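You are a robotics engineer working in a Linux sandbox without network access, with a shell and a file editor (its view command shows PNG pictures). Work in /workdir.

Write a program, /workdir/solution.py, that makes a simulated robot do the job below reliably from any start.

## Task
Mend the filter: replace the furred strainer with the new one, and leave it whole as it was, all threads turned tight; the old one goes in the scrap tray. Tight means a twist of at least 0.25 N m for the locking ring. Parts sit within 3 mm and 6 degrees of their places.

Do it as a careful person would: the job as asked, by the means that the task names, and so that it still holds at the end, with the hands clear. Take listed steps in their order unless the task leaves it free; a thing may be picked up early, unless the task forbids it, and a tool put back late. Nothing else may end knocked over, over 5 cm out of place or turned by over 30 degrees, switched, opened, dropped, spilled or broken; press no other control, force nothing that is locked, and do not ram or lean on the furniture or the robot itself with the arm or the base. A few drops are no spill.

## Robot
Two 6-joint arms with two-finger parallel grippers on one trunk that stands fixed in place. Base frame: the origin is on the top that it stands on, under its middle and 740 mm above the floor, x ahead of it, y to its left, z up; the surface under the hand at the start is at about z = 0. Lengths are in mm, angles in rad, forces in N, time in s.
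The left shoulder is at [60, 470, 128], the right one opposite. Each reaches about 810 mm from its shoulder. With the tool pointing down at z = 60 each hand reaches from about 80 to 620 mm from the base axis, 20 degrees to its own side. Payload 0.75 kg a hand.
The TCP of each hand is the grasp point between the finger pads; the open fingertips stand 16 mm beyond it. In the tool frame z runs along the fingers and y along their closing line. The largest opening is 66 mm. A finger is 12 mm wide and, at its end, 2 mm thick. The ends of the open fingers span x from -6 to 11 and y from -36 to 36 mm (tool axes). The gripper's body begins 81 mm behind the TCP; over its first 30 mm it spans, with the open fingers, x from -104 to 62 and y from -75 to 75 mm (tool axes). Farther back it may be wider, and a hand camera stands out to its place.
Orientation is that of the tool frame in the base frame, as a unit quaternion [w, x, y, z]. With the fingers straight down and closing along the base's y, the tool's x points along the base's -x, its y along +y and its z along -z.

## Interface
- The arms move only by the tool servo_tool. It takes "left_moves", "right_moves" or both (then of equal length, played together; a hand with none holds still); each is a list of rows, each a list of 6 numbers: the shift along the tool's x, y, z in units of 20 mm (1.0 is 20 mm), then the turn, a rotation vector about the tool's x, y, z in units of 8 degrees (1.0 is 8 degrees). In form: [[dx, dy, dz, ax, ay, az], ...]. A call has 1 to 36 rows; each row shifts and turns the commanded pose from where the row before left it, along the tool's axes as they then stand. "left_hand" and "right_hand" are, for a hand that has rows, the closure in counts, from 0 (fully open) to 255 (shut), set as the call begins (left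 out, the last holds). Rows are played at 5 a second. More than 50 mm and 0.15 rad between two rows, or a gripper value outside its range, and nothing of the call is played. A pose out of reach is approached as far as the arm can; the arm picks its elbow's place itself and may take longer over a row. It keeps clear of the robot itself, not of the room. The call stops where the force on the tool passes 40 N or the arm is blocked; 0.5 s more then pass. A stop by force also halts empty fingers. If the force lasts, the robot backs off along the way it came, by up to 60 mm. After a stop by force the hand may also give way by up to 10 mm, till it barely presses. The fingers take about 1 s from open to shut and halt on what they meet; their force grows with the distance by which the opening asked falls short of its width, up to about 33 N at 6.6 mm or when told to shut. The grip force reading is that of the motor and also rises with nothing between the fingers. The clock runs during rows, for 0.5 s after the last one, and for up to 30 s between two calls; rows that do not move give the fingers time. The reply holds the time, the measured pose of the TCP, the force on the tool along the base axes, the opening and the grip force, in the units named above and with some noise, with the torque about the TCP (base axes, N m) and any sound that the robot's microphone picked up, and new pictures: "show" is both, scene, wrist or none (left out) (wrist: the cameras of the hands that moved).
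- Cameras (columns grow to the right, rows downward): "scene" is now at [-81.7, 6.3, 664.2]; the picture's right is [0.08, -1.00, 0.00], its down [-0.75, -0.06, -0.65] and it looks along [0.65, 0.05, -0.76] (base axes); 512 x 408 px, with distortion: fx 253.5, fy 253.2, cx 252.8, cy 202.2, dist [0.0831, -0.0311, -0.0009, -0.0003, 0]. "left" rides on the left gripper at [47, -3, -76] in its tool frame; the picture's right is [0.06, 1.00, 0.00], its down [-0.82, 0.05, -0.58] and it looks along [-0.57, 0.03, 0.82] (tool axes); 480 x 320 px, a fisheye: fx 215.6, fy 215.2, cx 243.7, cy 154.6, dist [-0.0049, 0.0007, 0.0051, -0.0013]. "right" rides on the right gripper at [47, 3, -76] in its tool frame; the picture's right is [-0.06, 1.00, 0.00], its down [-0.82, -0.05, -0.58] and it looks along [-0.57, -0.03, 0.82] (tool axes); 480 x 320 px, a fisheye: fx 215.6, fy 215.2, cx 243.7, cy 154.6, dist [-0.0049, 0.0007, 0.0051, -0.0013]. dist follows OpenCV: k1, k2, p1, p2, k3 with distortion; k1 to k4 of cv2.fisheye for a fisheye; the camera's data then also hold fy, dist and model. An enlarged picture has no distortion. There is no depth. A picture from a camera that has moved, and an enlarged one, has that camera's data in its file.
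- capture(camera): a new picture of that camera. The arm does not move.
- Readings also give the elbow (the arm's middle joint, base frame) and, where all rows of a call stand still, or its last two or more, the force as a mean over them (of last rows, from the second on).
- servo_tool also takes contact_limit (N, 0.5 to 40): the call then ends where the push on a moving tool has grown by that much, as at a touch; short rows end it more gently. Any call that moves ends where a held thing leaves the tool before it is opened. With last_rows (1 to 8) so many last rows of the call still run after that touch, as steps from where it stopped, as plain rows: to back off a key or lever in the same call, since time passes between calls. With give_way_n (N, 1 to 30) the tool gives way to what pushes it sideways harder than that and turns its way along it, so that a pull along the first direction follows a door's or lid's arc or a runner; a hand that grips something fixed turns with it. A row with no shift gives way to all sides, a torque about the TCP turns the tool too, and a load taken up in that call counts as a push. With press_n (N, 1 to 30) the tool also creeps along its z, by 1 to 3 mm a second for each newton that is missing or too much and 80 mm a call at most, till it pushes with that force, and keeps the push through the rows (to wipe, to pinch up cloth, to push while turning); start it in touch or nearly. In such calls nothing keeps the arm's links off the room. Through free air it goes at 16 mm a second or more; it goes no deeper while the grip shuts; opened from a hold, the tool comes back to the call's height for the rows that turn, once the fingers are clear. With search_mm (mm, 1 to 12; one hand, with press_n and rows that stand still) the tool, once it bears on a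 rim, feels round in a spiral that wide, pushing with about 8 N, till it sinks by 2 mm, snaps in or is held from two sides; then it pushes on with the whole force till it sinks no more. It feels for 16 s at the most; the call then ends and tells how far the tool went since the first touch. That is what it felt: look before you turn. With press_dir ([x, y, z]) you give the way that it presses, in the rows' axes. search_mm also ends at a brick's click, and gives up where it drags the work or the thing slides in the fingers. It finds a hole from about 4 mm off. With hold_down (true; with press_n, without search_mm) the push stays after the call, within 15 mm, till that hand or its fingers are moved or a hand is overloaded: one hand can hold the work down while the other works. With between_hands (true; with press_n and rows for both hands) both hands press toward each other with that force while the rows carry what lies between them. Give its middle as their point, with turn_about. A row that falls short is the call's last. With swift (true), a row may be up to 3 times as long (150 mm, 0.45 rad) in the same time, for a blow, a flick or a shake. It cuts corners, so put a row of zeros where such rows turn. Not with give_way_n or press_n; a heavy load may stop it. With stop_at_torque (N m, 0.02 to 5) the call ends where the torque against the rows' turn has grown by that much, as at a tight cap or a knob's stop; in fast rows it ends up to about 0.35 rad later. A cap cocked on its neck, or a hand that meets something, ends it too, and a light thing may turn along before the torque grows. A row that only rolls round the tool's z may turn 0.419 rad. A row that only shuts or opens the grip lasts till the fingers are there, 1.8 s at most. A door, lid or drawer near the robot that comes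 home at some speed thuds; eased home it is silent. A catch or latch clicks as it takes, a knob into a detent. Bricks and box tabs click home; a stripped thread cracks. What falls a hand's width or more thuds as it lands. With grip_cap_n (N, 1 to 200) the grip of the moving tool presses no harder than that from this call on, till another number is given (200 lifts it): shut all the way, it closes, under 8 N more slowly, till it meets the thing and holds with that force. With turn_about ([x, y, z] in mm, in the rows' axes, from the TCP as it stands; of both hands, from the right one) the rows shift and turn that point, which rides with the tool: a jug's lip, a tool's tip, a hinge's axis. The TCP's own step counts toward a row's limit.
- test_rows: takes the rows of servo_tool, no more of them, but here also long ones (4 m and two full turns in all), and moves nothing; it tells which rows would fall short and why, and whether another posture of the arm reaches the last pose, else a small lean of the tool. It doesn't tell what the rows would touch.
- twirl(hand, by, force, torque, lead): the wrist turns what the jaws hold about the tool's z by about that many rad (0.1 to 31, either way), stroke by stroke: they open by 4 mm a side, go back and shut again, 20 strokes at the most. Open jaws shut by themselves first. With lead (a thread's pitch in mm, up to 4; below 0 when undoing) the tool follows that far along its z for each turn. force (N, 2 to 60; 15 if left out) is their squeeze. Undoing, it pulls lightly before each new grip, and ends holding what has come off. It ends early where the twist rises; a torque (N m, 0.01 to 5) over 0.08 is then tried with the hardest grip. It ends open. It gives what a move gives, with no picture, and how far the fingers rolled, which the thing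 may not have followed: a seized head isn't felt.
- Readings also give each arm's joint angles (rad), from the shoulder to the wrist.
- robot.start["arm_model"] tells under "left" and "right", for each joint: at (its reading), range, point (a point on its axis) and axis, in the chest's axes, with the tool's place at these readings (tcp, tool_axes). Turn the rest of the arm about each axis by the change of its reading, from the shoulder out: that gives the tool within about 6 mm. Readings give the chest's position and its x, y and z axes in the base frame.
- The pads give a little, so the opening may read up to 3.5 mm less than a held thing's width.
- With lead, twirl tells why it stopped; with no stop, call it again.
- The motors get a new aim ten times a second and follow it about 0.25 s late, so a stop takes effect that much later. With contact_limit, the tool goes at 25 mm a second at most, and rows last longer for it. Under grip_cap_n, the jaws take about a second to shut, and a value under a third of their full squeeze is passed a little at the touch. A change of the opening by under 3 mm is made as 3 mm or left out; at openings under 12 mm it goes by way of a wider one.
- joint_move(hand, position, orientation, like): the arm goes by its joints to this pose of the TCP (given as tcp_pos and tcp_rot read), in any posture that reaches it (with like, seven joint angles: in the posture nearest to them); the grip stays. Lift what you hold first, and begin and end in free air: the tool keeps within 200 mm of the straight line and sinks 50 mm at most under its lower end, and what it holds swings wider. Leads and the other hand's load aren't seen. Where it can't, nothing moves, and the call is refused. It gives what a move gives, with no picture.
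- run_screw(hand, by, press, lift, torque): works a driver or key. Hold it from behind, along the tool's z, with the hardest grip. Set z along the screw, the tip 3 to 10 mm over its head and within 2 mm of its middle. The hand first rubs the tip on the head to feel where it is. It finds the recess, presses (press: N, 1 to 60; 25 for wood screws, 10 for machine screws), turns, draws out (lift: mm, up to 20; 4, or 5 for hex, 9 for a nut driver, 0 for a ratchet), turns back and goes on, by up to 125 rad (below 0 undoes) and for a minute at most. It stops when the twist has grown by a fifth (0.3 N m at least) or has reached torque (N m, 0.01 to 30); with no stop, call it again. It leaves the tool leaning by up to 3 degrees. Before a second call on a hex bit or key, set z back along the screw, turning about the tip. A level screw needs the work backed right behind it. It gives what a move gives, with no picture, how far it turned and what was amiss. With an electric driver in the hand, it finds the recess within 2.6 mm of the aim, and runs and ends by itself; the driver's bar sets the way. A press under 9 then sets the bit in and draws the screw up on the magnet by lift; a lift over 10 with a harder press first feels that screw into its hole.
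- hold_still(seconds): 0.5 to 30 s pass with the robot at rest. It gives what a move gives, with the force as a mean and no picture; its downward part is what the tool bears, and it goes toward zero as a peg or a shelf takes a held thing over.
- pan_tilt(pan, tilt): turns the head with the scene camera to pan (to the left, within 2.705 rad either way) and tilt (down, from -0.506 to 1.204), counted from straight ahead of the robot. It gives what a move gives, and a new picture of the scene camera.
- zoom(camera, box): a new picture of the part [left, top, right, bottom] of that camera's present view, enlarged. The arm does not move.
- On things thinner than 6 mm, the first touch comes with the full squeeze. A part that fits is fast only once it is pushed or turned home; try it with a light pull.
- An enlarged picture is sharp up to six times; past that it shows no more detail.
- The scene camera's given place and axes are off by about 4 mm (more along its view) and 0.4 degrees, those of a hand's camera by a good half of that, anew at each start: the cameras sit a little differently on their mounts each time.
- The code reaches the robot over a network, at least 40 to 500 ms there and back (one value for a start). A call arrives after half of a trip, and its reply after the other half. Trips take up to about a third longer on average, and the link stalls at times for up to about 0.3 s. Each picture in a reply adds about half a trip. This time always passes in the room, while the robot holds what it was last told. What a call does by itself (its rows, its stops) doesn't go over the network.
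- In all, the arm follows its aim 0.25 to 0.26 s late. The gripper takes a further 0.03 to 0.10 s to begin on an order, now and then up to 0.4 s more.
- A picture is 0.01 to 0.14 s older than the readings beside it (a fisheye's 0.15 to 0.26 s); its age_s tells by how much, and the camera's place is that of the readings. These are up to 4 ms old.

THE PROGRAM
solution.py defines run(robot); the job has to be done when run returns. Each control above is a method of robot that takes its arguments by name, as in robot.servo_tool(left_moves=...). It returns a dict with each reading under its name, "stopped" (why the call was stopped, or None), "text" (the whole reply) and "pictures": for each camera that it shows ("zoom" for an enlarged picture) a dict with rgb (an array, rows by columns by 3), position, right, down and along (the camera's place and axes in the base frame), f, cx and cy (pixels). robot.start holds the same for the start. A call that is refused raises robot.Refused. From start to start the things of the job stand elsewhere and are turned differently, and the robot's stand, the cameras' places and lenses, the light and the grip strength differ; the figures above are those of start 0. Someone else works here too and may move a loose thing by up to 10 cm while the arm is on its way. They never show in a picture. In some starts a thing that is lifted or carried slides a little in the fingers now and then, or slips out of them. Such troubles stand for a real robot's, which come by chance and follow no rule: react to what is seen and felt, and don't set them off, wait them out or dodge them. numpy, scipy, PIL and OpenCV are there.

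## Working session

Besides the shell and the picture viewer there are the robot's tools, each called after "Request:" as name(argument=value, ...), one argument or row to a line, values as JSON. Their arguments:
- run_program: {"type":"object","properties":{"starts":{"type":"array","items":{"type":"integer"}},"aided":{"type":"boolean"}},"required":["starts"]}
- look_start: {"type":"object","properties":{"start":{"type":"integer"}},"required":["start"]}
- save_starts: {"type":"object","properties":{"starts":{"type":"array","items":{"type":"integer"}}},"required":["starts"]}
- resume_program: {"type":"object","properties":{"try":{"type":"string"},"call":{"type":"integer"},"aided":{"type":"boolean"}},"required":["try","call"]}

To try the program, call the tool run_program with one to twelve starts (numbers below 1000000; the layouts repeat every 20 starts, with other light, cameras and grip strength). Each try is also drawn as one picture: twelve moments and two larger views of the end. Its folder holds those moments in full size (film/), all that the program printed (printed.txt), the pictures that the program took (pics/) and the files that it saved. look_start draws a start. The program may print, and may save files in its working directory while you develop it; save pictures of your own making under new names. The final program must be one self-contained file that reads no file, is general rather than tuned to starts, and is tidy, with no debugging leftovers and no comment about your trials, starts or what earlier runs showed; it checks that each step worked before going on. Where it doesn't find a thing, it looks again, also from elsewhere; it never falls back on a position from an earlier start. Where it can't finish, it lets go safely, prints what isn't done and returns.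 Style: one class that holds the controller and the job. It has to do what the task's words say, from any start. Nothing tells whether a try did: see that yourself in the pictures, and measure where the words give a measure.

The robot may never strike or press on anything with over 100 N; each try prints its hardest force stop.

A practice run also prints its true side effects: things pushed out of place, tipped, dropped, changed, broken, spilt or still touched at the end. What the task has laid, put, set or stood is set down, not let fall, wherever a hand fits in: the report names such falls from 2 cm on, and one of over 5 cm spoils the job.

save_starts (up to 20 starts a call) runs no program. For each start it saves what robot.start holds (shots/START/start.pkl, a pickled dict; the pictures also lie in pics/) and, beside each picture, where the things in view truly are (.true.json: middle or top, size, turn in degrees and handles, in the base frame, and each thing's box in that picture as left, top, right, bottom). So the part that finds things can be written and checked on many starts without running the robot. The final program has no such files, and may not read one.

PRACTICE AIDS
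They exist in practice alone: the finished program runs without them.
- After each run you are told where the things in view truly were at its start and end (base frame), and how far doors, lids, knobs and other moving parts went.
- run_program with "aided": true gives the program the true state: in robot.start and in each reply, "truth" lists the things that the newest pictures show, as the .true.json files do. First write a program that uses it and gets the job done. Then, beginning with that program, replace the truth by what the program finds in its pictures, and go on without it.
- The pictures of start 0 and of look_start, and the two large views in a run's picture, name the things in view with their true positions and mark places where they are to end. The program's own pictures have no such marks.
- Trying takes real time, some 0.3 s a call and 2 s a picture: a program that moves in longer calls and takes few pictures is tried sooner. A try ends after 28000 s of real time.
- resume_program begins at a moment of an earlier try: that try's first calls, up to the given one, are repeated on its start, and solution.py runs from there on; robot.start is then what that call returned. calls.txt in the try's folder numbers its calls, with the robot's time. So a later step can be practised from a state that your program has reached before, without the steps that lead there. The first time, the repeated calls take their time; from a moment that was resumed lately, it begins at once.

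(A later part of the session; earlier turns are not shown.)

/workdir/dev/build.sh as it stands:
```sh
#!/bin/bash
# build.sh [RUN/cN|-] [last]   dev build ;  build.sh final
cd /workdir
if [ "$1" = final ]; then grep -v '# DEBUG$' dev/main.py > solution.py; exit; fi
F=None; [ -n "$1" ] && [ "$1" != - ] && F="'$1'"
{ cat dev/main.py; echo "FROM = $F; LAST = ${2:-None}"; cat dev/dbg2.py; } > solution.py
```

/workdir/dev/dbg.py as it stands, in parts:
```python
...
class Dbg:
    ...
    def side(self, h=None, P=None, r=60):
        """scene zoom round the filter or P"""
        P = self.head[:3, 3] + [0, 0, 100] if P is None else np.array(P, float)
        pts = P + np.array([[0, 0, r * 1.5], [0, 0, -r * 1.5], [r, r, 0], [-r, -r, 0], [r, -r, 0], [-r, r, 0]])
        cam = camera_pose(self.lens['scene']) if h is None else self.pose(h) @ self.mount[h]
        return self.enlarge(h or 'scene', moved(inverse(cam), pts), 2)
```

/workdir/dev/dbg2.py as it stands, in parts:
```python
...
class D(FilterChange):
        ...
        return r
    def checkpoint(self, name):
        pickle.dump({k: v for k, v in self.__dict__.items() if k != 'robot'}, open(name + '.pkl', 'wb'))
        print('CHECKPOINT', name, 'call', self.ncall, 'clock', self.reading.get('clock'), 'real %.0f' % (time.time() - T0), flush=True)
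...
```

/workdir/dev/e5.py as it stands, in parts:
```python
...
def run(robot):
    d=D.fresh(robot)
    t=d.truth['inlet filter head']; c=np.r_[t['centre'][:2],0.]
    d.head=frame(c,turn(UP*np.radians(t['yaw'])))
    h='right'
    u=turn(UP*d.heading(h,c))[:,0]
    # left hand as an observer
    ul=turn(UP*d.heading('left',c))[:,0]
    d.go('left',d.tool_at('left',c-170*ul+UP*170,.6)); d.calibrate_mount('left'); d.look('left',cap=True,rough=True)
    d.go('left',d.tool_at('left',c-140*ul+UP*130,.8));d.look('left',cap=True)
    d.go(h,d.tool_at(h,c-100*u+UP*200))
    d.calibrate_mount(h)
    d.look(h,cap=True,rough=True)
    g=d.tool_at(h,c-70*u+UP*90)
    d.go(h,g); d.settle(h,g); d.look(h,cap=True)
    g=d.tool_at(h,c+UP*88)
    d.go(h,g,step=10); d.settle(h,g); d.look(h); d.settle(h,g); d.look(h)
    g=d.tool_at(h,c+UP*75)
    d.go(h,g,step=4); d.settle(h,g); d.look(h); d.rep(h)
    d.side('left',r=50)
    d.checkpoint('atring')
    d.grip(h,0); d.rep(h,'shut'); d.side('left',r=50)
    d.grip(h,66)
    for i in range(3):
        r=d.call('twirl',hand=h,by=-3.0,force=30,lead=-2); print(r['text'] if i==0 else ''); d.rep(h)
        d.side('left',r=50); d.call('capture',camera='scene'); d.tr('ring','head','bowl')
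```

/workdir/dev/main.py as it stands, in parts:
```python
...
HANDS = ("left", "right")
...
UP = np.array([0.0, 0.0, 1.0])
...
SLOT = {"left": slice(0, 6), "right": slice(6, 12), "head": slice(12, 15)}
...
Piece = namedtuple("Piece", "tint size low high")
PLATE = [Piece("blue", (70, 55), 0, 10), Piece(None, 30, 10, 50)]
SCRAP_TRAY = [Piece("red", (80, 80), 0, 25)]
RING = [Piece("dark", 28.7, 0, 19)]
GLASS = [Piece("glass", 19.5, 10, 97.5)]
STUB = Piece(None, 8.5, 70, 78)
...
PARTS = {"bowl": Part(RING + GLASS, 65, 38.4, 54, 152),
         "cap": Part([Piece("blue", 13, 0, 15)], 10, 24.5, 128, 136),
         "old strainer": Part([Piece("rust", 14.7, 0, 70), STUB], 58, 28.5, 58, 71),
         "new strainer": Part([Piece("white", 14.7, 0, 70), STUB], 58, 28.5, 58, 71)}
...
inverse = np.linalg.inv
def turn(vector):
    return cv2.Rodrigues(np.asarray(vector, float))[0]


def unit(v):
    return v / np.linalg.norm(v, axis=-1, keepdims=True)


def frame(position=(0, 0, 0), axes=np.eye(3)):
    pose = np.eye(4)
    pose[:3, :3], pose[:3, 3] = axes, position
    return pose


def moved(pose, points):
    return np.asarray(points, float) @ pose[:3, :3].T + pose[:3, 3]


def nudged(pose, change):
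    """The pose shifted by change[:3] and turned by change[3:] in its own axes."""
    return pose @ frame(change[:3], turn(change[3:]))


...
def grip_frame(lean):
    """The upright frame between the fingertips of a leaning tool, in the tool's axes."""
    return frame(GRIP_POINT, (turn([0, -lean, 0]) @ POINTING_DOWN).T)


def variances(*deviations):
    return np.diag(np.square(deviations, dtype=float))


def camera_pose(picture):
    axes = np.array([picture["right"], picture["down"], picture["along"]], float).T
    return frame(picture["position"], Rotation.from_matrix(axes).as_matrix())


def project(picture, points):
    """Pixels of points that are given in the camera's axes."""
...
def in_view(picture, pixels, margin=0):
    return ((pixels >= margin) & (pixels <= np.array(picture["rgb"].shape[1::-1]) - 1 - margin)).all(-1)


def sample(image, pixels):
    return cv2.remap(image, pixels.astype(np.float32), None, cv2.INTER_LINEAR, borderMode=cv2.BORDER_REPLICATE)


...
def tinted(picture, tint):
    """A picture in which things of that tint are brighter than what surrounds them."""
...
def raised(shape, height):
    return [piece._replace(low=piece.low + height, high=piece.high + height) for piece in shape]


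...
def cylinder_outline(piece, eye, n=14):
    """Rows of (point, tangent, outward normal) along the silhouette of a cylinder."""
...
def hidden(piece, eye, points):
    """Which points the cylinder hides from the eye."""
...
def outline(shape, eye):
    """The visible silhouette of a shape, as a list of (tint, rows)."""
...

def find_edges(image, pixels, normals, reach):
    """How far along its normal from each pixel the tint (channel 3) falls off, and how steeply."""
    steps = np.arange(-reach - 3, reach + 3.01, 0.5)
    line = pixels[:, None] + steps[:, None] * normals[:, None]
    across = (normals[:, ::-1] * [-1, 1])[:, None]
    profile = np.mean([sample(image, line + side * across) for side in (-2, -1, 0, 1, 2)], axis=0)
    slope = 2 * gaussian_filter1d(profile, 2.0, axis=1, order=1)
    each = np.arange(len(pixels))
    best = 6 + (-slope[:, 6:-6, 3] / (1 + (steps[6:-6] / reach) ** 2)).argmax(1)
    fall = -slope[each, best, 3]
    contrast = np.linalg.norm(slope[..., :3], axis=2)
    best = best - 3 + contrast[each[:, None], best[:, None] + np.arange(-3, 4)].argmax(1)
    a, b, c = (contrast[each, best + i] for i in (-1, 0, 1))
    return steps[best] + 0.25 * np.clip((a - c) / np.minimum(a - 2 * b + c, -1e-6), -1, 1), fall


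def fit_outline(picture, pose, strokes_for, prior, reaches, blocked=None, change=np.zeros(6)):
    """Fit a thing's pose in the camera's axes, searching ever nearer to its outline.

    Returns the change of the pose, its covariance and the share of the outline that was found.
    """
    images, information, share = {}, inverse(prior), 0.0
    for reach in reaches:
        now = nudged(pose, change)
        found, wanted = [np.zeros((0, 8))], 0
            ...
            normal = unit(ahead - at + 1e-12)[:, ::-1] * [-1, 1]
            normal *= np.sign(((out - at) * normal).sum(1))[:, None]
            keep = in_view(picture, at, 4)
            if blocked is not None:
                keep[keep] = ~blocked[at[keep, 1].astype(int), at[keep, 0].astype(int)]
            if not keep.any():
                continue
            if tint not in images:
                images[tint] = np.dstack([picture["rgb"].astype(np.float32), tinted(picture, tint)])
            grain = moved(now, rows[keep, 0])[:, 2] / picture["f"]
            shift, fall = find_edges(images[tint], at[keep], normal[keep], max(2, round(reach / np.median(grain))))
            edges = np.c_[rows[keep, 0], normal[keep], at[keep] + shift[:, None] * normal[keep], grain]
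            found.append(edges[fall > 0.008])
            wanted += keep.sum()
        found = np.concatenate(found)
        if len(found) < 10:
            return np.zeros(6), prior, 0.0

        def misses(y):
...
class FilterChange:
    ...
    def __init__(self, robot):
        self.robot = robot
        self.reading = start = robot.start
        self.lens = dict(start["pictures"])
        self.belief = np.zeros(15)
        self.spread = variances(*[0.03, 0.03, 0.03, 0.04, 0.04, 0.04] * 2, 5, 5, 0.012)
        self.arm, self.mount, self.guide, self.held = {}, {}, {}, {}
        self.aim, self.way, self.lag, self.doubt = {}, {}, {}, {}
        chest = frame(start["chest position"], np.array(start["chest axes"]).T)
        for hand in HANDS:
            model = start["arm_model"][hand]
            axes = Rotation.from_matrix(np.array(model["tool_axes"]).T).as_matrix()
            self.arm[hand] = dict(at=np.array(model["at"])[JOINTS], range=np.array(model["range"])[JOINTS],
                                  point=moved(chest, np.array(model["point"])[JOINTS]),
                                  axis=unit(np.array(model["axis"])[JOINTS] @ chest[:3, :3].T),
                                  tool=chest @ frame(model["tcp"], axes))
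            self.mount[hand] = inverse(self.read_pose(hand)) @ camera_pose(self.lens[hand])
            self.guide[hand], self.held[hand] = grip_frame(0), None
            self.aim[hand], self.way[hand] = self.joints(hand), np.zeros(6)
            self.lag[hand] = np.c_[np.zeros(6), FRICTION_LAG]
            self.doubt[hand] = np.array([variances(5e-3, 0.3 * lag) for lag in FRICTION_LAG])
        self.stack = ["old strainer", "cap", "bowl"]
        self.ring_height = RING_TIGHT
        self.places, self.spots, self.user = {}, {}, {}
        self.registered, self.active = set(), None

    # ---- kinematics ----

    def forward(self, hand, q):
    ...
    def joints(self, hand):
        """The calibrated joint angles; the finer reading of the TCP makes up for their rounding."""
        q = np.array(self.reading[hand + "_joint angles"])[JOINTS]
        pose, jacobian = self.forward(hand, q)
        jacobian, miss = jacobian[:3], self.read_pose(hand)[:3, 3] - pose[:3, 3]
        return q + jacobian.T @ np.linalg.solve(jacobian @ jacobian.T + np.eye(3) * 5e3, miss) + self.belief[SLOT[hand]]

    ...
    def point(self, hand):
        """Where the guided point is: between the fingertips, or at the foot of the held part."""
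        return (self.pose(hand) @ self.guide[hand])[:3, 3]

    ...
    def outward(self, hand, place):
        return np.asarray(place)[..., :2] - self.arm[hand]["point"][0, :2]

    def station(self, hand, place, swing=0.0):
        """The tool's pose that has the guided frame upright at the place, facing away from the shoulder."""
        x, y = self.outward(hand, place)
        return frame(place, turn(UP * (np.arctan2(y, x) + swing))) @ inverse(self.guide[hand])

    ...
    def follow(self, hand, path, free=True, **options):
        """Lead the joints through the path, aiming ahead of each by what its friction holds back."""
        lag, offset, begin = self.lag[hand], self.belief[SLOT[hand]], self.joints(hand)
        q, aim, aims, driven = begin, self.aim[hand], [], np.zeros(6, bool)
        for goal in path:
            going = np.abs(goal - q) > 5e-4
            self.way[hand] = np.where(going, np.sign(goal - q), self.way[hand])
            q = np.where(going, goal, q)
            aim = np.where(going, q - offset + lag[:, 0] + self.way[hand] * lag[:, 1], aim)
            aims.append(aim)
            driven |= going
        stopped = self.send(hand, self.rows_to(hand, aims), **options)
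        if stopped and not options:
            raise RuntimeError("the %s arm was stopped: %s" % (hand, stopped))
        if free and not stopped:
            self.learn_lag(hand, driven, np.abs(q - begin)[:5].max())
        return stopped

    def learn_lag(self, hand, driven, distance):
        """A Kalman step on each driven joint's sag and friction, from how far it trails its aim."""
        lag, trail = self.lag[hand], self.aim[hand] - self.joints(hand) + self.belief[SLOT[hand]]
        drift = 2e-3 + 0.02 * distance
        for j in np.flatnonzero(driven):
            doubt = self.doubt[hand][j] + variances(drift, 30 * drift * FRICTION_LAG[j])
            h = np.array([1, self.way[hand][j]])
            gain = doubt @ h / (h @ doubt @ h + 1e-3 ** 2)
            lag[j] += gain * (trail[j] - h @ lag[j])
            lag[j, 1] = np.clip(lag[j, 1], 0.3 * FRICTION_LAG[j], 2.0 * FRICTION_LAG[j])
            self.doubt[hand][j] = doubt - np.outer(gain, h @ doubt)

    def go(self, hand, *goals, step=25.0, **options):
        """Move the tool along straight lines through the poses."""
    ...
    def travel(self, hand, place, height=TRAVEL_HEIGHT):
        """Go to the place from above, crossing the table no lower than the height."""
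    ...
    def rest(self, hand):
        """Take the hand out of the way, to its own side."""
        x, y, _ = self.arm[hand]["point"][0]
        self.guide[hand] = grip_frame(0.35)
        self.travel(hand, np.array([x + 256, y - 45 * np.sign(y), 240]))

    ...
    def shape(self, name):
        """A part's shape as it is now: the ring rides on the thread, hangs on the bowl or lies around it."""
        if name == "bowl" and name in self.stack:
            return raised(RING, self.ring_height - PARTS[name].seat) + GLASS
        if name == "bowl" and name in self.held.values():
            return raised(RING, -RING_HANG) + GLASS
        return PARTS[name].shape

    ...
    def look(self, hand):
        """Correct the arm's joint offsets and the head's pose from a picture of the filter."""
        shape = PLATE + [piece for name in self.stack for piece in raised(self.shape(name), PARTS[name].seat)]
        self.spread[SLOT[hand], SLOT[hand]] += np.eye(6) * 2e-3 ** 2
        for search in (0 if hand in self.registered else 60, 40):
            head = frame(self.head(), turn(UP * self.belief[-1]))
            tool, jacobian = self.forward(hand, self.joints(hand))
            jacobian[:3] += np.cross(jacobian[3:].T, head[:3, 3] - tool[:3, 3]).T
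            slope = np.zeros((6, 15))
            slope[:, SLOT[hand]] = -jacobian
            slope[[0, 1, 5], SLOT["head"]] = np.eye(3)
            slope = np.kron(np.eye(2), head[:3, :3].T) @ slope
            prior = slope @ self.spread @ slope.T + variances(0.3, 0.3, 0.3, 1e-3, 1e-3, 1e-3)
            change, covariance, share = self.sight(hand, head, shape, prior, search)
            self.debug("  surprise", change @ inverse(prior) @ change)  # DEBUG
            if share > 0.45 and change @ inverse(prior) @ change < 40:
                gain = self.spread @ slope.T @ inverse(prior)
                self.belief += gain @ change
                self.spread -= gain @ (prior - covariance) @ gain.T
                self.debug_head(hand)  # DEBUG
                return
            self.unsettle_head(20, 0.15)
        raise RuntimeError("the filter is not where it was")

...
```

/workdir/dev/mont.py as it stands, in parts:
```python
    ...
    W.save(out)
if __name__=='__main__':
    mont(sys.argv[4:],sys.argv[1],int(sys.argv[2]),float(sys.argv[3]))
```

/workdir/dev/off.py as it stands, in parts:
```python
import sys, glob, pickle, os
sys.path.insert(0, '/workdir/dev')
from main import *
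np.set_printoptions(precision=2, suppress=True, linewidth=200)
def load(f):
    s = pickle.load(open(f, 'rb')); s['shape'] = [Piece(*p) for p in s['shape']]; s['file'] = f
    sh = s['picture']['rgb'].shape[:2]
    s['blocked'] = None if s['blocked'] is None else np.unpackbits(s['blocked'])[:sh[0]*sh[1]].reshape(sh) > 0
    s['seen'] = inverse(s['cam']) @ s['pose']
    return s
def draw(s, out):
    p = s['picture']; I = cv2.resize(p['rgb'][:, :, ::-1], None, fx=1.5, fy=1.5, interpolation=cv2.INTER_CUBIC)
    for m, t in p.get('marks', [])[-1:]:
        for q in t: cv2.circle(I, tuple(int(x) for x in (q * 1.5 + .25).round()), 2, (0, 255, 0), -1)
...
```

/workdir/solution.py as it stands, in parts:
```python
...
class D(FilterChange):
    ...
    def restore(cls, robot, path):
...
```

```bash
cd /workdir && python3 - <<'EOF'
import re
s=open('dev/main.py').read()
a=s.index('def find_edges'); b=s.index('def fit_outline')
s=s[:a]+'''def find_edges(image, pixels, normals, reach):
    """How far along its normal from each pixel the tint falls off, and how steeply.

    The image holds tint and brightness; weighting by the latter keeps an edge from drifting to its darker side.
    """
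    steps = np.arange(-reach - 3, reach + 3.01, 0.5)
    line = pixels[:, None] + steps[:, None] * normals[:, None]
    across = (normals[:, ::-1] * [-1, 1])[:, None]
    profile = np.mean([sample(image, line + side * across) for side in (-2, -1, 0, 1, 2)], axis=0)
    fall = -2 * gaussian_filter1d(profile[..., 0], 2.0, axis=1, order=1)
    contrast = fall * profile[..., 1]
    each = np.arange(len(pixels))
    rough = 6 + (fall[:, 6:-6] / (1 + (steps[6:-6] / reach) ** 2)).argmax(1)
    best = rough - 3 + contrast[each[:, None], rough[:, None] + np.arange(-3, 4)].argmax(1)
    a, b, c = (contrast[each, best + i] for i in (-1, 0, 1))
    return steps[best] + 0.25 * np.clip((a - c) / np.minimum(a - 2 * b + c, -1e-6), -1, 1), fall[each, rough]


'''+s[b:]
s=s.replace('images[tint] = np.dstack([picture["rgb"].astype(np.float32), tinted(picture, tint)])','images[tint] = np.dstack([tinted(picture, tint), picture["rgb"].mean(2, np.float32) + 20])')
s=s.replace('max(2, round(reach / np.median(grain)))','max(4, round(reach / np.median(grain)))')
open('dev/main.py','w').write(s)
EOF
cat > /tmp/d.py <<'EOF'
import sys; sys.path.insert(0,'/workdir/dev')
from off import *
import json
def resid(p, now, shape, bl, reach=2.5):
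    eye=inverse(now)[:3,3]; out=[]
    for pc in shape:
        if not pc.tint or not np.isscalar(pc.size): continue
        rows=cylinder_outline(pc,eye); kind=np.repeat(np.arange(4),14); ok=np.ones(56,bool)
        for o in shape:
            if o is not pc and np.isscalar(o.size) and o.tint!='glass': ok&=~hidden(o,eye,rows[:,0])
        at,ah,ou=(project(p,moved(now,rows[:,0]+.1*d)) for d in (0,rows[:,1],rows[:,2]))
        n=unit(ah-at+1e-12)[:,::-1]*[-1,1]; n*=np.sign(((ou-at)*n).sum(1))[:,None]
        ok&=in_view(p,at,4)
        if bl is not None: ok[ok]=~bl[at[ok,1].astype(int),at[ok,0].astype(int)]
        if not ok.any(): continue
        g=moved(now,rows[:,0])[:,2]/p['f']
        im=np.dstack([tinted(p,pc.tint),p['rgb'].mean(2,np.float32)+20])
        sh,fall=find_edges(im,at,n,max(4,round(reach/np.median(g))))
        ok&=fall>.008
        out.append('%s '%pc.tint+' '.join('%5.2f(%2d)'%(np.median((sh*g)[ok&(kind==k)]),(ok&(kind==k)).sum()) if (ok&(kind==k)).sum()>2 else '    -    ' for k in range(4)))
    return out
if __name__=='__main__':
  for r in sys.argv[1:]:
    for f in sorted(glob.glob('/workdir/runs/%s/sights/*.pkl'%r)):
        s=load(f)
        if s['camera']=='scene' or np.isscalar(s['shape'][0].size) or len(s['shape'])<3 or 33<int(f[-7:-4])<97: continue
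        sh=[s['shape'][0]]+[p._replace(tint=None) for p in s['shape'][1:]]
        seen=nudged(s['seen'],s['result'][0])
        c,cov,share=fit_outline(s['picture'],seen,lambda e:outline(sh,e),variances(8,8,12,.01,.01,.05),(10,8,5,3,1.5,1),s['blocked'])
        print(f[-7:-4],'%.2f'%share,' | '.join(resid(s['picture'],nudged(seen,c),s['shape'],s['blocked'])))
EOF
python3 /tmp/d.py 017_start6 017_start0
```

```text
013 1.00 rust     -      0.42( 3) -0.30(13) -0.24(13) | blue -0.67(14) -1.14(14) -0.07(14)  0.07(14) | dark     -      0.28( 8)  0.50(10)  0.69(10) | glass  1.14(14) -0.70(14)  0.60(14)  0.67(13)
015 1.00 rust     -      0.33( 3) -0.36(13) -0.04(13) | blue -0.67(14) -1.12(14) -0.21(14)  0.14(14) | dark     -      0.30( 8)  0.37(10)  0.79(10) | glass  1.07(14) -0.97(14)  0.45(13)  0.78(13)
017 1.00 rust     -      0.30( 4) -0.06(13) -0.06(13) | blue -1.53(14) -0.37(14) -0.10(14) -0.07(14) | dark     -      0.43( 8)  0.04(10)  0.41(10) | glass  0.20(14) -0.21(14)  0.44(14)  0.39(14)
020 1.00 rust     -     -0.06( 4)  0.43(13)  0.03(13) | blue -1.03(14)  0.67(14)  0.54(14) -0.26(14) | dark     -      0.09( 8)  0.72(10)  0.42(10) | glass  0.33( 8)  0.48(14)  0.64(14)  0.34(14)
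022 1.00 rust     -      0.07( 4) -0.37(13)  0.32(13) | blue -1.13(14)  0.64(14) -0.56(14)  0.40(14) | dark     -      0.24( 8)  0.09(10)  0.66(10) | glass  0.65(11) -0.33(14)  0.04(14)  0.88(14)
024 1.00 rust     -     -0.53( 4)  0.11(13) -0.22(13) | blue -1.52(14)  0.56(14)  0.15(14) -0.53(14) | dark     -      0.36( 8)  0.49(10)  0.15(10) | glass -0.11( 9)  0.35(13)  0.50(14) -0.27(14)
031 0.98 rust     -      1.06(14)  0.14(13)  0.16(12) | blue     -     -0.35(14)  0.30(11)  0.20(11) | dark     -      0.41( 6)  0.77(10)  0.65( 5) | glass  0.54( 8)     -     -1.40(14) -0.66(13)
108 1.00 rust     -      0.81(14)  0.36(12) -0.07(12) | blue     -     -0.62(14)  0.33(12)  0.03(12) | dark -0.11(14)  0.44( 6)  0.56(14)  0.51( 9) | glass     -     -0.52( 4) -0.77(13)  0.04(13)
115 1.00 rust     -      0.91(14)  0.34(12) -0.07(12) | blue     -     -0.62(14)  0.33(12)  0.07(12) | dark -0.33(14)  0.49( 7)  0.36(12)  0.52( 9) | glass     -     -0.41( 4) -0.76(13) -0.38(13)
121 1.00 rust     -      0.20( 4)  0.14(12) -0.30(12) | blue -1.48(14)  0.67(14)  0.01(14) -0.40(14) | dark -1.27(14)  0.39( 8)  0.12(14)  0.33(14) | glass     -      0.90(12)  0.79(13) -0.38(13)
124 1.00 rust     -      0.27( 4)  0.47(12) -0.11(12) | blue -0.53(14) -0.72(14)  0.15(14) -0.16(14) | dark -0.69(14)  0.40( 8)  0.13(14)  0.51(14) | glass     -     -0.54(14)  1.06(13)  0.01(12)
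127 1.00 rust     -      0.21( 4)  0.03(12) -0.06(12) | blue -0.62(14) -0.90(14) -0.00(14) -0.04(14) | dark -0.90(14)  0.35( 8)  0.11(14)  0.29(14) | glass     -     -0.35(13)  0.97(13)  0.04(13)
147 1.00 rust  0.23(14)  0.36( 4)  0.21(14)  0.15(14) | blue -0.87(14) -0.53(14)  0.08(14) -0.15(14)
150 1.00 rust  0.32(14)  0.34( 4)  0.12(14)  0.29(14) | blue -0.84(14) -0.58(14) -0.05(14) -0.03(14)
171 1.00 rust  0.14(14)  0.26( 8)  0.01(14)  0.28(14)
174 1.00 rust  0.09(14)  0.27( 8)  0.18(14)  0.17(14)
013 1.00 rust     -      0.59( 4)  0.58(13) -0.83(13) | blue -0.95(14) -0.92(14)  0.69(14) -0.73(14) | dark     -      0.39( 8)  0.99(10)  0.12(10) | glass  1.21(14) -0.78(14)  1.31(13)  0.10(14)
015 1.00 rust     -      0.47( 4)  0.26(13) -0.60(13) | blue -0.88(14) -0.80(14)  0.41(14) -0.48(14) | dark     -      0.42( 8)  0.82(10)  0.38(10) | glass  1.16(14) -0.24(14)  1.13(13)  0.31(14)
017 1.00 rust     -      0.30( 4)  0.53(13) -0.54(13) | blue -1.22(14) -0.47(14)  0.61(14) -0.71(14) | dark     -      0.42( 8)  0.80(10)  0.13(10) | glass  0.63(14)  0.19(12)  0.95(14)  0.08(14)
020 1.00 rust     -      0.34( 4)  0.54(13)  0.14(13) | blue -1.25(14)  0.61(14)  0.20(14) -0.25(14) | dark     -      0.25( 8)  0.66(10)  0.53(10) | glass  0.76(10)  0.32(14)  0.56(14)  0.40(14)
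022 0.96 rust     -      0.24( 4)  0.08(13)  0.71(13) | blue -0.85(14)  0.47(13) -0.23(14)  0.67(14) | dark     -      0.24( 8)  0.49(10)  0.76(10) | glass  1.13(14) -0.06(13)  0.42(14)  0.81(14)
024 1.00 rust     -      0.41( 4)  0.21(13)  0.25(13) | blue -1.40(14)  0.37(14) -0.03(14)  0.07(14) | dark     -      0.28( 8)  0.62(10)  0.64(10) | glass  0.76( 9)  0.55(14)  0.25(14) -0.38(14)
029 1.00 rust     -      1.13(14)  0.65(12)  0.19(13) | blue     -     -0.30(14)  0.53(11) -0.20(11) | dark     -      0.47( 6)  0.84(10)  0.53( 3) | glass  0.35( 8)     -     -0.68(14) -0.90(14)
100 1.00 rust     -      0.35( 4)  0.32(12)  0.12(12) | blue -1.08(14)  0.40(14)  0.08(14)  0.10(14) | dark -0.12(14)  0.27( 8)  0.46(14)  0.62(14) | glass     -      0.61(14)  0.54(13) -0.42(13)
103 1.00 rust     -      0.25( 4)  0.41(12) -0.26(12) | blue -0.18(14) -1.02(14)  0.50(14) -0.30(14) | dark -0.25(14)  0.19( 8)  0.50(14)  0.40(14) | glass     -     -1.18(14)  1.47(12)  0.31(13)
106 1.00 rust     -      0.17( 4)  0.48(12)  0.02(12) | blue -0.33(14) -1.11(14)  0.31(14) -0.09(14) | dark -0.35(14)  0.23( 8)  0.22(14)  0.59(14) | glass     -     -0.70(13)  1.32(13)  0.41(13)
126 1.00 rust  0.33(14)  0.38( 4)  0.46(14)  0.05(14) | blue -0.12(14) -1.12(14)  0.43(14) -0.23(14)
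129 1.00 rust  0.34(14)  0.34( 4)  0.49(14)  0.22(14) | blue -0.12(14) -1.12(14)  0.38(14) -0.03(14)
155 1.00 rust  0.28(14) -0.01( 8)  0.68(14) -0.12(14)
158 1.00 rust  0.36(14)  0.08( 8)  0.39(14)  0.36(14)
```

```bash
cd /workdir && cat > /tmp/e.py <<'EOF'
import sys; sys.path.insert(0,'/workdir/dev'); sys.path.insert(0,'/tmp')
from off import *
from d import resid
import json
def pic(run,n):
    p=json.load(open('/workdir/runs/%s/pics/%d_zoom.json'%(run,n))); p['rgb']=cv2.imread('/workdir/runs/%s/pics/%d_zoom.png'%(run,n))[:,:,::-1].copy(); return p
head=frame([269,-25,0],turn(UP*np.radians(74)))
SEAT=[Piece('black',16.5,54,58),Piece(None,5.5,58,71)]
ns=sorted(int(os.path.basename(f)[:3]) for f in glob.glob('runs/018_start6/pics/*zoom.png'))[1:]
for n in ns[::2]:
    p=pic('018_start6',n); seen=inverse(camera_pose(p))@head
    c,cov,share=fit_outline(p,seen,lambda e:outline(PLATE,e),variances(10,10,12,.03,.03,.05),(14,8,5,3,1.5,1))
    print(n,share,resid(p,nudged(seen,c),SEAT,None))
for r in ('017_start6','017_start0'):
    for f in sorted(glob.glob('/workdir/runs/%s/sights/*.pkl'%r)):
        s=load(f)
        if s['camera']!='left' or np.isscalar(s['shape'][0].size): continue
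        seen=nudged(s['seen'],s['result'][0])
        c,cov,share=fit_outline(s['picture'],seen,lambda e:outline(PLATE,e),variances(8,8,12,.01,.01,.05),(10,8,5,3,1.5,1),s['blocked'])
        print(f[-7:-4],'%.2f'%share,resid(s['picture'],nudged(seen,c),SEAT,s['blocked']))
EOF
python3 /tmp/e.py
```

```text
235 1.0 ['black -0.03(14) -0.21(12)  0.88(14)  0.20(14)']
238 1.0 ['black  0.04(14) -0.26(14)  0.46(14)  0.32(14)']
242 1.0 ['black -0.09(14)  0.05(14)  0.31(14)  0.21(14)']
245 1.0 ['black -0.10(14)  0.06(14)  0.14(14)  0.37(14)']
248 1.0 ['black -0.11(14)  0.04(14)  0.19(14)  0.34(14)']
251 1.0 ['black -0.13(14) -0.15(14)  0.62(14)  0.18(14)']
254 1.0 ['black  0.04(14) -0.24(14)  0.53(14)  0.26(14)']
258 1.0 ['black -0.08(14) -0.08(14)  0.16(14)  0.35(14)']
262 1.0 ['black -0.38(14) -0.07(12)  0.98(14) -0.12(14)']
202 0.89 ['black -0.53(14)  0.67(14)  0.01(14)  1.51(14)']
204 0.88 ['black -0.75(14)  0.84(14) -0.06(14)  1.19(14)']
219 1.00 ['black -0.31(14) -0.68( 5) -0.66(14)  1.28(14)']
220 0.98 ['black -0.71(14) -0.16( 5) -0.52(14)  1.02(14)']
238 1.00 ['black -0.74(13)  1.17( 4)     -      1.23(14)']
250 1.00 ['black -0.82(14)  1.16( 3) -0.59(12)  1.12(14)']
182 1.00 ['black  0.74(14) -0.86(12) -0.17(14)  1.32(14)']
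184 1.00 ['black  0.98(14) -0.91(12) -0.15(14)  1.36(14)']
200 1.00 ['black  0.59(14) -0.53( 5) -0.41(14)  1.34(14)']
209 1.00 ['black  0.62(14) -0.55( 3) -0.39(14)  1.35(14)']
217 1.00 ['black  0.68(14)  0.13( 4) -0.36(14)  1.37(14)']
```

```bash
cd /workdir && python3 - <<'EOF'
s=open('dev/main.py').read()
s=s.replace('RING = [Piece("dark", 28.7, 0, 19)]','SEAT = [Piece("black", 16.8, 54.5, 57.5), Piece(None, 5.5, 58, 71)]\nRING = [Piece("dark", 29.1, 0.5, 19)]')
s=s.replace('Piece("glass", 19.5, 10, 97.5)','Piece("glass", 20, 10, 96.5)').replace('Piece("blue", 13, 0, 15)','Piece("blue", 13, 1.3, 13.7)').replace('14.7','15')
s=s.replace("shape = PLATE + [piece for name in self.stack for piece in raised(self.shape(name), PARTS[name].seat)]","shape = PLATE + ([piece for name in self.stack for piece in raised(self.shape(name), PARTS[name].seat)] or SEAT)")
s=s.replace("            going = np.abs(goal - q) > 5e-4\n","            going = np.abs(goal - q) > np.where((goal - q) * self.way[hand] > 0, 5e-4, self.dead)\n")
s=s.replace("        self.registered, self.active = set(), None\n","        self.registered, self.active = set(), None\n\n    dead = 5e-4\n")
open('dev/main.py','w').write(s)
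EOF
cat > dev/x2.py <<'EOF'
def run(robot):
    d = D.restore(robot, '017_start6/c5'); hand = 'left'
    d.debug = lambda *a, **k: None
    d.rest('right')
    d.guide[hand] = grip_frame(0.4) @ frame([0, 0, -58])
    out = np.r_[unit(d.outward(hand, d.head())), 0]; side = np.cross(UP, out); B = np.array([out, side, UP])
    base = d.head(100)
    d.travel(hand, base + UP * 30, 130)
    for dead in (5e-4, np.array([1.5, 1.5, 2, 6, 6, 10]) * 1e-3):
      d.dead = dead
      for step, rows in ((2.5, 1), (4, 1), (7, 1), (7, 4)):
        E = []
        for rep in range(2):
            d.go(hand, d.station(hand, base + UP * 30))
            for z in np.arange(30 - step, -1, -step):
                d.go(hand, d.station(hand, base + UP * z), step=step / rows * 1.3 + (5 if rows == 1 else 0))
                E.append(B @ (d.point(hand) - base - UP * z))
        E = np.array(E); np.set_printoptions(precision=1)
        print('dead', np.max(dead), 'step', step, rows, 'rms', np.sqrt((E ** 2).mean(0))); print('   out', E[:, 0]); print('   side', E[:, 1]); print('   z', E[:, 2])
EOF
dev/build.sh - && cat dev/x2.py >> solution.py
```

```text
(no output)
```

Request:
resume_program(
  try="017_start6",
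  call=199,
  aided=true,
)

```text
start 6: the program ran to its end; ended at 471 s after 126 calls; force stops 0; side effects: none; picture: runs/019_start6/film.png
truly, at the start (base frame, mm): inlet filter head middle [272.0, -14.0, 36.0], turned -104.0 degrees; new strainer middle [252.0, 274.0, 43.0], turned -99.0 degrees; centring cap middle [272.0, -14.0, 136.0], turned -104.0 degrees; filter bowl middle [272.0, -14.0, 103.0], turned -104.0 degrees; locking ring middle [272.0, -14.0, 54.0], turned -104.0 degrees; furred strainer middle [272.0, -14.0, 97.0], turned -104.0 degrees; scrap top [337.0, -236.0, 4.0], turned -90.0 degrees; scrap tray middle [337.0, -236.0, 13.0], turned -90.0 degrees; cartridge tray middle [320.0, 319.0, 7.0], turned -99.0 degrees; filter leaflet middle [610.0, 48.0, 133.0], turned -90.0 degrees
truly, at the end (base frame, mm): inlet filter head middle [269.0, -25.0, 36.0], turned -106.0 degrees; new strainer middle [252.0, 274.0, 43.0], turned -99.0 degrees; centring cap middle [349.0, -411.0, 8.0], turned -155.0 degrees; filter bowl middle [182.0, -163.0, 49.0], turned -100.0 degrees; locking ring middle [181.0, -164.0, 10.0], turned 58.0 degrees; furred strainer middle [347.0, -240.0, 43.0], turned -130.0 degrees; scrap top [337.0, -236.0, 4.0], turned -90.0 degrees; scrap tray middle [337.0, -236.0, 13.0], turned -90.0 degrees; filter leaflet middle [610.0, 48.0, 133.0], turned -90.0 degrees; cartridge tray middle [320.0, 319.0, 7.0], turned -99.0 degrees
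dead 0.0005 step 2.5 1 rms [0.6 0.7 1.5]
   out [ 0.6  0.5  0.1 -0.  -1.2  0.6  0.3  0.   0.2 -0.1  0.9  0.1  0.   0.2 -1.1 -0.6  0.9  0.3  0.9 -0.6 -0.8 -0.5 -0.1  0.3]
   side [-0.  -0.5 -0.3 -0.8 -1.7  1.2 -0.8 -0.2  0.1  0.3 -0.   0.3 -0.6 -0.   0.2  0.7  0.4 -0.2  1.4  0.4 -0.8  1.5  0.6 -0.7]
   z [-1.3 -2.3 -1.4 -2.2  0.4  3.1 -0.4 -0.5 -0.1  0.8  1.  -1.4  1.7 -1.6 -3.4 -1.4  1.4 -0.4 -0.3 -0.6  0.9  0.7  0.2 -1.8]
dead 0.0005 step 4 1 rms [1.  0.7 1.5]
   out [ 0.1 -0.5  0.3  0.7  1.2 -1.5  0.5  1.5  0.2 -0.6  0.8 -1.2 -0.9 -1.6]
   side [ 0.9  0.1 -1.  -0.5  0.9 -1.4 -1.4 -0.2 -0.6 -0.6  0.7 -0.1  0.1 -0. ]
   z [ 1.3 -1.  -1.8  1.7  2.4 -0.1  1.   1.8  0.6 -2.3 -0.3  0.1 -2.1 -1.8]
dead 0.0005 step 7 1 rms [0.7 0.9 2.8]
   out [-0.3 -0.8 -0.4  0.   1.   0.9 -1.1  0.1]
   side [ 1.6  1.4 -0.6 -0.  -0.9  0.5 -0.  -0.8]
   z [ 1.4 -4.8 -1.8  1.1  5.  -1.5 -0.9  2.5]
dead 0.0005 step 7 4 rms [0.7 0.7 0.7]
   out [ 0.4 -0.  -0.1  0.1 -0.6 -1.1  0.5 -1.4]
   side [ 1.4  0.1 -0.   0.3 -0.1  1.  -0.5  0.6]
   z [-0.2 -1.4 -0.2 -0.3  0.9 -0.8 -0.2 -0.1]
dead 0.01 step 2.5 1 rms [0.6 1.4 1.5]
   out [-0.9  0.  -0.5 -0.   0.2  1.2  0.7 -0.3 -0.   0.5  0.2  0.6  0.6  0.7  0.4 -0.8 -0.4 -0.5  0.3 -0.2 -1.4 -0.6 -0.8 -0.9]
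   side [ 0.2 -0.7 -1.1 -1.5 -1.4 -1.7 -2.  -1.  -1.6 -1.2  1.6  1.7  2.2  1.4 -0.8 -0.8 -0.6  0.  -3.3  0.2 -0.2 -2.  -1.1  0.5]
   z [ 2.1 -0.2 -2.1  0.7 -0.9 -1.3  2.9  0.5 -0.1  0.3 -0.1  0.1  2.   2.   0.2  0.4  1.8 -2.6  0.3 -0.6 -1.  -1.4 -2.5 -1.7]
dead 0.01 step 4 1 rms [0.8 1.2 1.5]
   out [ 1.5  0.7 -0.2  0.6  0.5 -0.8 -1.1  0.9  0.1  0.6 -0.7 -0.8  0.8  0. ]
   side [ 1.2 -1.9 -0.8 -0.6  0.   0.3 -2.4  0.6 -0.1 -1.2 -1.4 -1.3 -1.2  1.2]
   z [ 0.2 -0.4  0.9  3.2 -0.8 -1.4 -1.   2.   0.2  0.1 -0.3  1.9 -2.8 -0.5]
dead 0.01 step 7 1 rms [1.3 1.1 2.5]
   out [-1.5  0.5  0.  -0.3  2.5 -0.9 -0.3  2. ]
   side [ 0.1 -0.6 -1.  -1.4 -0.3 -1.7 -1.9  0.6]
   z [ 1.8 -0.4 -0.2 -0.9  5.1 -3.9 -1.7 -0.6]
dead 0.01 step 7 4 rms [1.2 1.  1.7]
   out [-0.7  0.8 -1.   0.9 -1.8 -0.5 -1.6  1.8]
   side [ 0.8 -0.2 -2.  -0.  -1.3  1.1  1.  -0.2]
   z [ 1.9  0.1 -3.   2.9  0.3 -1.  -0.1  0.8]
```

```bash
cd /workdir && cat runs/019_start6/printed.txt
```

```text
dead 0.0005 step 2.5 1 rms [0.6 0.7 1.5]
   out [ 0.6  0.5  0.1 -0.  -1.2  0.6  0.3  0.   0.2 -0.1  0.9  0.1  0.   0.2 -1.1 -0.6  0.9  0.3  0.9 -0.6 -0.8 -0.5 -0.1  0.3]
   side [-0.  -0.5 -0.3 -0.8 -1.7  1.2 -0.8 -0.2  0.1  0.3 -0.   0.3 -0.6 -0.   0.2  0.7  0.4 -0.2  1.4  0.4 -0.8  1.5  0.6 -0.7]
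   z [-1.3 -2.3 -1.4 -2.2  0.4  3.1 -0.4 -0.5 -0.1  0.8  1.  -1.4  1.7 -1.6 -3.4 -1.4  1.4 -0.4 -0.3 -0.6  0.9  0.7  0.2 -1.8]
dead 0.0005 step 4 1 rms [1.  0.7 1.5]
   out [ 0.1 -0.5  0.3  0.7  1.2 -1.5  0.5  1.5  0.2 -0.6  0.8 -1.2 -0.9 -1.6]
   side [ 0.9  0.1 -1.  -0.5  0.9 -1.4 -1.4 -0.2 -0.6 -0.6  0.7 -0.1  0.1 -0. ]
   z [ 1.3 -1.  -1.8  1.7  2.4 -0.1  1.   1.8  0.6 -2.3 -0.3  0.1 -2.1 -1.8]
dead 0.0005 step 7 1 rms [0.7 0.9 2.8]
   out [-0.3 -0.8 -0.4  0.   1.   0.9 -1.1  0.1]
   side [ 1.6  1.4 -0.6 -0.  -0.9  0.5 -0.  -0.8]
   z [ 1.4 -4.8 -1.8  1.1  5.  -1.5 -0.9  2.5]
dead 0.0005 step 7 4 rms [0.7 0.7 0.7]
   out [ 0.4 -0.  -0.1  0.1 -0.6 -1.1  0.5 -1.4]
   side [ 1.4  0.1 -0.   0.3 -0.1  1.  -0.5  0.6]
   z [-0.2 -1.4 -0.2 -0.3  0.9 -0.8 -0.2 -0.1]
dead 0.01 step 2.5 1 rms [0.6 1.4 1.5]
   out [-0.9  0.  -0.5 -0.   0.2  1.2  0.7 -0.3 -0.   0.5  0.2  0.6  0.6  0.7  0.4 -0.8 -0.4 -0.5  0.3 -0.2 -1.4 -0.6 -0.8 -0.9]
   side [ 0.2 -0.7 -1.1 -1.5 -1.4 -1.7 -2.  -1.  -1.6 -1.2  1.6  1.7  2.2  1.4 -0.8 -0.8 -0.6  0.  -3.3  0.2 -0.2 -2.  -1.1  0.5]
   z [ 2.1 -0.2 -2.1  0.7 -0.9 -1.3  2.9  0.5 -0.1  0.3 -0.1  0.1  2.   2.   0.2  0.4  1.8 -2.6  0.3 -0.6 -1.  -1.4 -2.5 -1.7]
dead 0.01 step 4 1 rms [0.8 1.2 1.5]
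   out [ 1.5  0.7 -0.2  0.6  0.5 -0.8 -1.1  0.9  0.1  0.6 -0.7 -0.8  0.8  0. ]
   side [ 1.2 -1.9 -0.8 -0.6  0.   0.3 -2.4  0.6 -0.1 -1.2 -1.4 -1.3 -1.2  1.2]
   z [ 0.2 -0.4  0.9  3.2 -0.8 -1.4 -1.   2.   0.2  0.1 -0.3  1.9 -2.8 -0.5]
dead 0.01 step 7 1 rms [1.3 1.1 2.5]
   out [-1.5  0.5  0.  -0.3  2.5 -0.9 -0.3  2. ]
   side [ 0.1 -0.6 -1.  -1.4 -0.3 -1.7 -1.9  0.6]
   z [ 1.8 -0.4 -0.2 -0.9  5.1 -3.9 -1.7 -0.6]
dead 0.01 step 7 4 rms [1.2 1.  1.7]
   out [-0.7  0.8 -1.   0.9 -1.8 -0.5 -1.6  1.8]
   side [ 0.8 -0.2 -2.  -0.  -1.3  1.1  1.  -0.2]
   z [ 1.9  0.1 -3.   2.9  0.3 -1.  -0.1  0.8]
```

```bash
cd /workdir && python3 - <<'EOF'
s=open('dev/x2.py').read()
s=s.replace("for dead in (5e-4, np.array([1.5, 1.5, 2, 6, 6, 10]) * 1e-3):","for dead in (5e-4,):").replace("((2.5, 1), (4, 1), (7, 1), (7, 4))","((3, 2), (3, 4), (6, 4), (6, 8), (10, 8))").replace("range(2)","range(3)")
open('dev/x2.py','w').write(s)
EOF
dev/build.sh - && cat dev/x2.py >> solution.py
```

```text
(no output)
```

Request:
resume_program(
  try="017_start6",
  call=199,
  aided=true,
)

```text
start 6: the program ran to its end; ended at 513 s after 116 calls; force stops 0; side effects: none; picture: runs/020_start6/film.png
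truly, at the start (base frame, mm): inlet filter head middle [272.0, -14.0, 36.0], turned -104.0 degrees; new strainer middle [252.0, 274.0, 43.0], turned -99.0 degrees; centring cap middle [272.0, -14.0, 136.0], turned -104.0 degrees; filter bowl middle [272.0, -14.0, 103.0], turned -104.0 degrees; locking ring middle [272.0, -14.0, 54.0], turned -104.0 degrees; furred strainer middle [272.0, -14.0, 97.0], turned -104.0 degrees; scrap top [337.0, -236.0, 4.0], turned -90.0 degrees; scrap tray middle [337.0, -236.0, 13.0], turned -90.0 degrees; cartridge tray middle [320.0, 319.0, 7.0], turned -99.0 degrees; filter leaflet middle [610.0, 48.0, 133.0], turned -90.0 degrees
truly, at the end (base frame, mm): inlet filter head middle [269.0, -25.0, 36.0], turned -106.0 degrees; new strainer middle [252.0, 274.0, 43.0], turned -99.0 degrees; centring cap middle [349.0, -411.0, 8.0], turned -155.0 degrees; filter bowl middle [182.0, -163.0, 49.0], turned -100.0 degrees; locking ring middle [181.0, -164.0, 10.0], turned 58.0 degrees; furred strainer middle [347.0, -240.0, 43.0], turned -130.0 degrees; scrap top [337.0, -236.0, 4.0], turned -90.0 degrees; scrap tray middle [337.0, -236.0, 13.0], turned -90.0 degrees; filter leaflet middle [610.0, 48.0, 133.0], turned -90.0 degrees; cartridge tray middle [320.0, 319.0, 7.0], turned -99.0 degrees
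dead 0.0005 step 3 2 rms [0.8 0.9 1.8]
   out [ 0.9  0.7 -0.  -0.3 -0.2  0.8  0.2  0.3 -0.5 -0.4  0.9 -1.1 -0.3  1.7  0.4 -0.4 -0.3 -1.1  1.   1.3 -0.1  0.2  1.   0.6 -0.6 -0.7 -1.3  1.8  0.3 -0.3]
   side [-0.7  1.   1.  -1.7 -0.   0.5  1.  -0.5  0.4  1.3  0.3 -0.4 -0.6 -0.7  1.8  1.9  0.5 -0.4  0.8  1.1 -1.2 -0.7 -0.8  1.6 -0.6 -0.8  0.3  0.6  0.3 -0. ]
   z [-2.6 -3.9 -1.6  1.4 -0.5  1.7  1.3 -0.2 -1.  -1.3  2.5 -2.4  1.2  3.1 -0.7  0.1 -0.2 -3.1  1.1  3.1  0.1 -0.5  1.2 -1.1  1.4 -0.4 -1.7  2.1 -0.1  1.3]
dead 0.0005 step 3 4 rms [0.8 0.9 1.3]
   out [ 0.3  0.5 -1.  -0.1  0.1 -0.1 -2.3  0.2  2.5  0.6 -0.1  0.1 -0.5 -0.7  1.5 -0.  -1.1 -0.1  1.5 -0.3  0.5 -0.2  0.4  0.   0.4 -0.7  0.9 -0.5 -0.  -0. ]
   side [ 2.3 -2.2  0.3 -0.1  0.1  0.5 -0.3 -0.   0.1  0.4 -0.3 -1.3  0.2  0.6 -0.4 -1.9  0.3 -0.1  0.1  0.4 -1.2  0.8 -1.3  0.8  0.2 -0.6  1.4 -0.  -1.4 -0.6]
   z [-2.1 -0.9 -0.2 -0.6 -0.1  0.2 -1.9  0.3  2.9 -1.8  0.3 -0.4 -1.3 -1.4  1.4 -0.4  0.3  0.1  2.7 -1.6  2.5 -2.1  0.4 -0.7  0.8 -0.7  1.3  1.5 -0.6 -0.2]
dead 0.0005 step 6 4 rms [0.7 0.7 1.4]
   out [ 0.1  0.4  0.  -0.3 -0.7 -0.4  0.7  0.9 -0.5  1.1 -0.4 -0.2  1.5 -1.  -0.6]
   side [ 1.   0.4 -0.8 -0.1  0.3 -0.9  0.2  1.3  0.6  0.4 -0.5  0.3  0.7  0.1  1.2]
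   z [ 0.7 -1.2 -0.2 -2.7  1.7  0.3  1.2 -0.6 -0.4  2.6 -0.1 -0.   0.2 -2.7 -1.1]
dead 0.0005 step 6 8 rms [0.7 0.6 1.5]
   out [ 0.6  0.2 -0.7  0.8  1.4 -0.7 -0.1 -0.3  0.1  1.3 -1.2 -0.4 -0.7  0.   0.8]
   side [ 1.2  0.4  0.2 -0.6 -0.4 -0.3 -0.6  0.2  0.9  0.3 -0.5 -0.5 -0.  -0.3  1. ]
   z [ 0.5  1.7 -0.  -0.4  0.1  1.8  1.3 -3.2  1.6  0.8  0.9  0.7 -1.7  2.8  0.4]
dead 0.0005 step 10 8 rms [0.8 0.6 1. ]
   out [-0.8 -0.8  0.4 -0.5  0.1  0.1 -1.  -0.6  1.6]
   side [-0.4 -0.1  0.3 -0.5  0.9  1.  -0.3  0.8 -0.1]
   z [ 1.4 -0.2  0.9 -1.3  0.2 -0.1  1.7  0.1 -1.3]
```

```bash
cd /workdir && python3 - <<'EOF'
s=open('dev/dbg2.py').read()
s=s.replace("    def checkpoint(self, name):","""    def learn_lag(self, hand, driven, distance):
        trail = self.aim[hand] - self.joints(hand) + self.belief[SLOT[hand]]
        with open('lag.txt', 'a') as f: print(self.ncall, HANDS.index(hand), distance, *driven.astype(int), *self.way[hand], *trail, *self.joints(hand), *self.lag[hand].T.ravel(), file=f)
        super().learn_lag(hand, driven, distance)
    def checkpoint(self, name):""")
open('dev/dbg2.py','w').write(s)
s=open('dev/main.py').read()
s=s.replace("drift = 2e-3 + 0.02 * distance","drift = 0.5e-3 + 0.02 * distance").replace("(h @ doubt @ h + 1e-3 ** 2)","(h @ doubt @ h + 2e-3 ** 2)")
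open('dev/main.py','w').write(s)
s=open('dev/x2.py').read()
s=s.replace("((3, 2), (3, 4), (6, 4), (6, 8), (10, 8))","((3, 1), (3, 3), (6, 3))")
open('dev/x2.py','w').write(s)
EOF
dev/build.sh - && cat dev/x2.py >> solution.py
```

```text
(no output)
```

Request:
resume_program(
  try="017_start6",
  call=199,
  aided=true,
)

```text
start 6: the program ran to its end; ended at 444 s after 86 calls; force stops 0; side effects: none; picture: runs/021_start6/film.png
truly, at the start (base frame, mm): inlet filter head middle [272.0, -14.0, 36.0], turned -104.0 degrees; new strainer middle [252.0, 274.0, 43.0], turned -99.0 degrees; centring cap middle [272.0, -14.0, 136.0], turned -104.0 degrees; filter bowl middle [272.0, -14.0, 103.0], turned -104.0 degrees; locking ring middle [272.0, -14.0, 54.0], turned -104.0 degrees; furred strainer middle [272.0, -14.0, 97.0], turned -104.0 degrees; scrap top [337.0, -236.0, 4.0], turned -90.0 degrees; scrap tray middle [337.0, -236.0, 13.0], turned -90.0 degrees; cartridge tray middle [320.0, 319.0, 7.0], turned -99.0 degrees; filter leaflet middle [610.0, 48.0, 133.0], turned -90.0 degrees
truly, at the end (base frame, mm): inlet filter head middle [269.0, -25.0, 36.0], turned -106.0 degrees; new strainer middle [252.0, 274.0, 43.0], turned -99.0 degrees; centring cap middle [349.0, -411.0, 8.0], turned -155.0 degrees; filter bowl middle [182.0, -163.0, 49.0], turned -100.0 degrees; locking ring middle [181.0, -164.0, 10.0], turned 58.0 degrees; furred strainer middle [347.0, -240.0, 43.0], turned -130.0 degrees; scrap top [337.0, -236.0, 4.0], turned -90.0 degrees; scrap tray middle [337.0, -236.0, 13.0], turned -90.0 degrees; filter leaflet middle [610.0, 48.0, 133.0], turned -90.0 degrees; cartridge tray middle [320.0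, 319.0, 7.0], turned -99.0 degrees
dead 0.0005 step 3 1 rms [0.9 0.7 2. ]
   out [ 1.3 -0.1 -0.2  0.1  0.6  0.7  0.3 -1.  -0.2 -0.4 -0.2 -1.  -0.1 -0.7 -1.2  0.1  0.5 -2.8  0.4  1.  -2.   0.2 -0.2 -0.1 -0.1 -1.1  1.   1.3  1.1 -0. ]
   side [-0.   0.  -0.3 -1.5 -1.5 -0.3 -0.2  0.6  1.6  0.1 -1.  -1.3  0.1  0.2 -0.8  0.8  0.5 -0.1  0.2  0.4  0.9  0.7 -0.  -0.1 -0.1  0.3 -1.6 -0.7 -0.   0.3]
   z [ 0.2 -1.8 -2.7 -1.6 -1.1 -0.4  2.3 -2.7 -1.1  0.3 -1.5 -0.5  2.2  0.7 -4.3  0.3 -1.  -4.8 -1.   1.  -2.4 -0.3 -0.6  0.9 -0.3 -2.5 -1.3  1.7  3.7  2.1]
dead 0.0005 step 3 3 rms [0.7 0.7 1.8]
   out [ 0.4  0.2  0.3  0.2 -1.  -0.4 -0.9 -1.2  1.1  0.7  0.   0.1  1.4  0.  -1.2 -0.8 -0.4  0.1  0.6  1.7  0.4 -0.4  0.4 -0.2 -0.8 -0.4  0.  -0.4 -0.7 -0.2]
   side [ 0.8  1.3  0.5 -1.1 -0.6  1.2 -0.3  0.9 -0.3 -0.2 -0.5  0.4  0.2  0.2  0.8 -1.1  0.6  0.4  0.8  0.3 -1.   0.7  0.3 -0.2  0.1  0.1  0.4  0.6  0.9 -0.6]
   z [ 2.9 -3.9  0.8 -1.  -2.5  0.1 -0.4 -1.3  2.1  1.4 -1.5  0.3  3.   2.6 -0.5 -4.2  0.9  1.5 -0.2  2.   2.6 -1.2  0.9 -1.2  0.3 -1.   0.4  0.1 -2.3 -1.2]
dead 0.0005 step 6 3 rms [0.8 0.7 1.6]
   out [-0.2  1.7  1.  -1.3 -0.9 -0.5  0.6  0.1  1.   0.3 -0.5 -0.8 -0.4  1.2  0.5]
   side [ 1.3  0.8 -1.2  0.1 -0.  -0.8  1.1  0.  -0.2  0.6  0.1  0.6 -0.  -0.5  0.8]
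   z [-2.8 -0.   0.9 -3.8  0.3  0.4  0.2 -1.4  0.1  1.   1.4 -0.8 -2.4  1.4  1.2]
```

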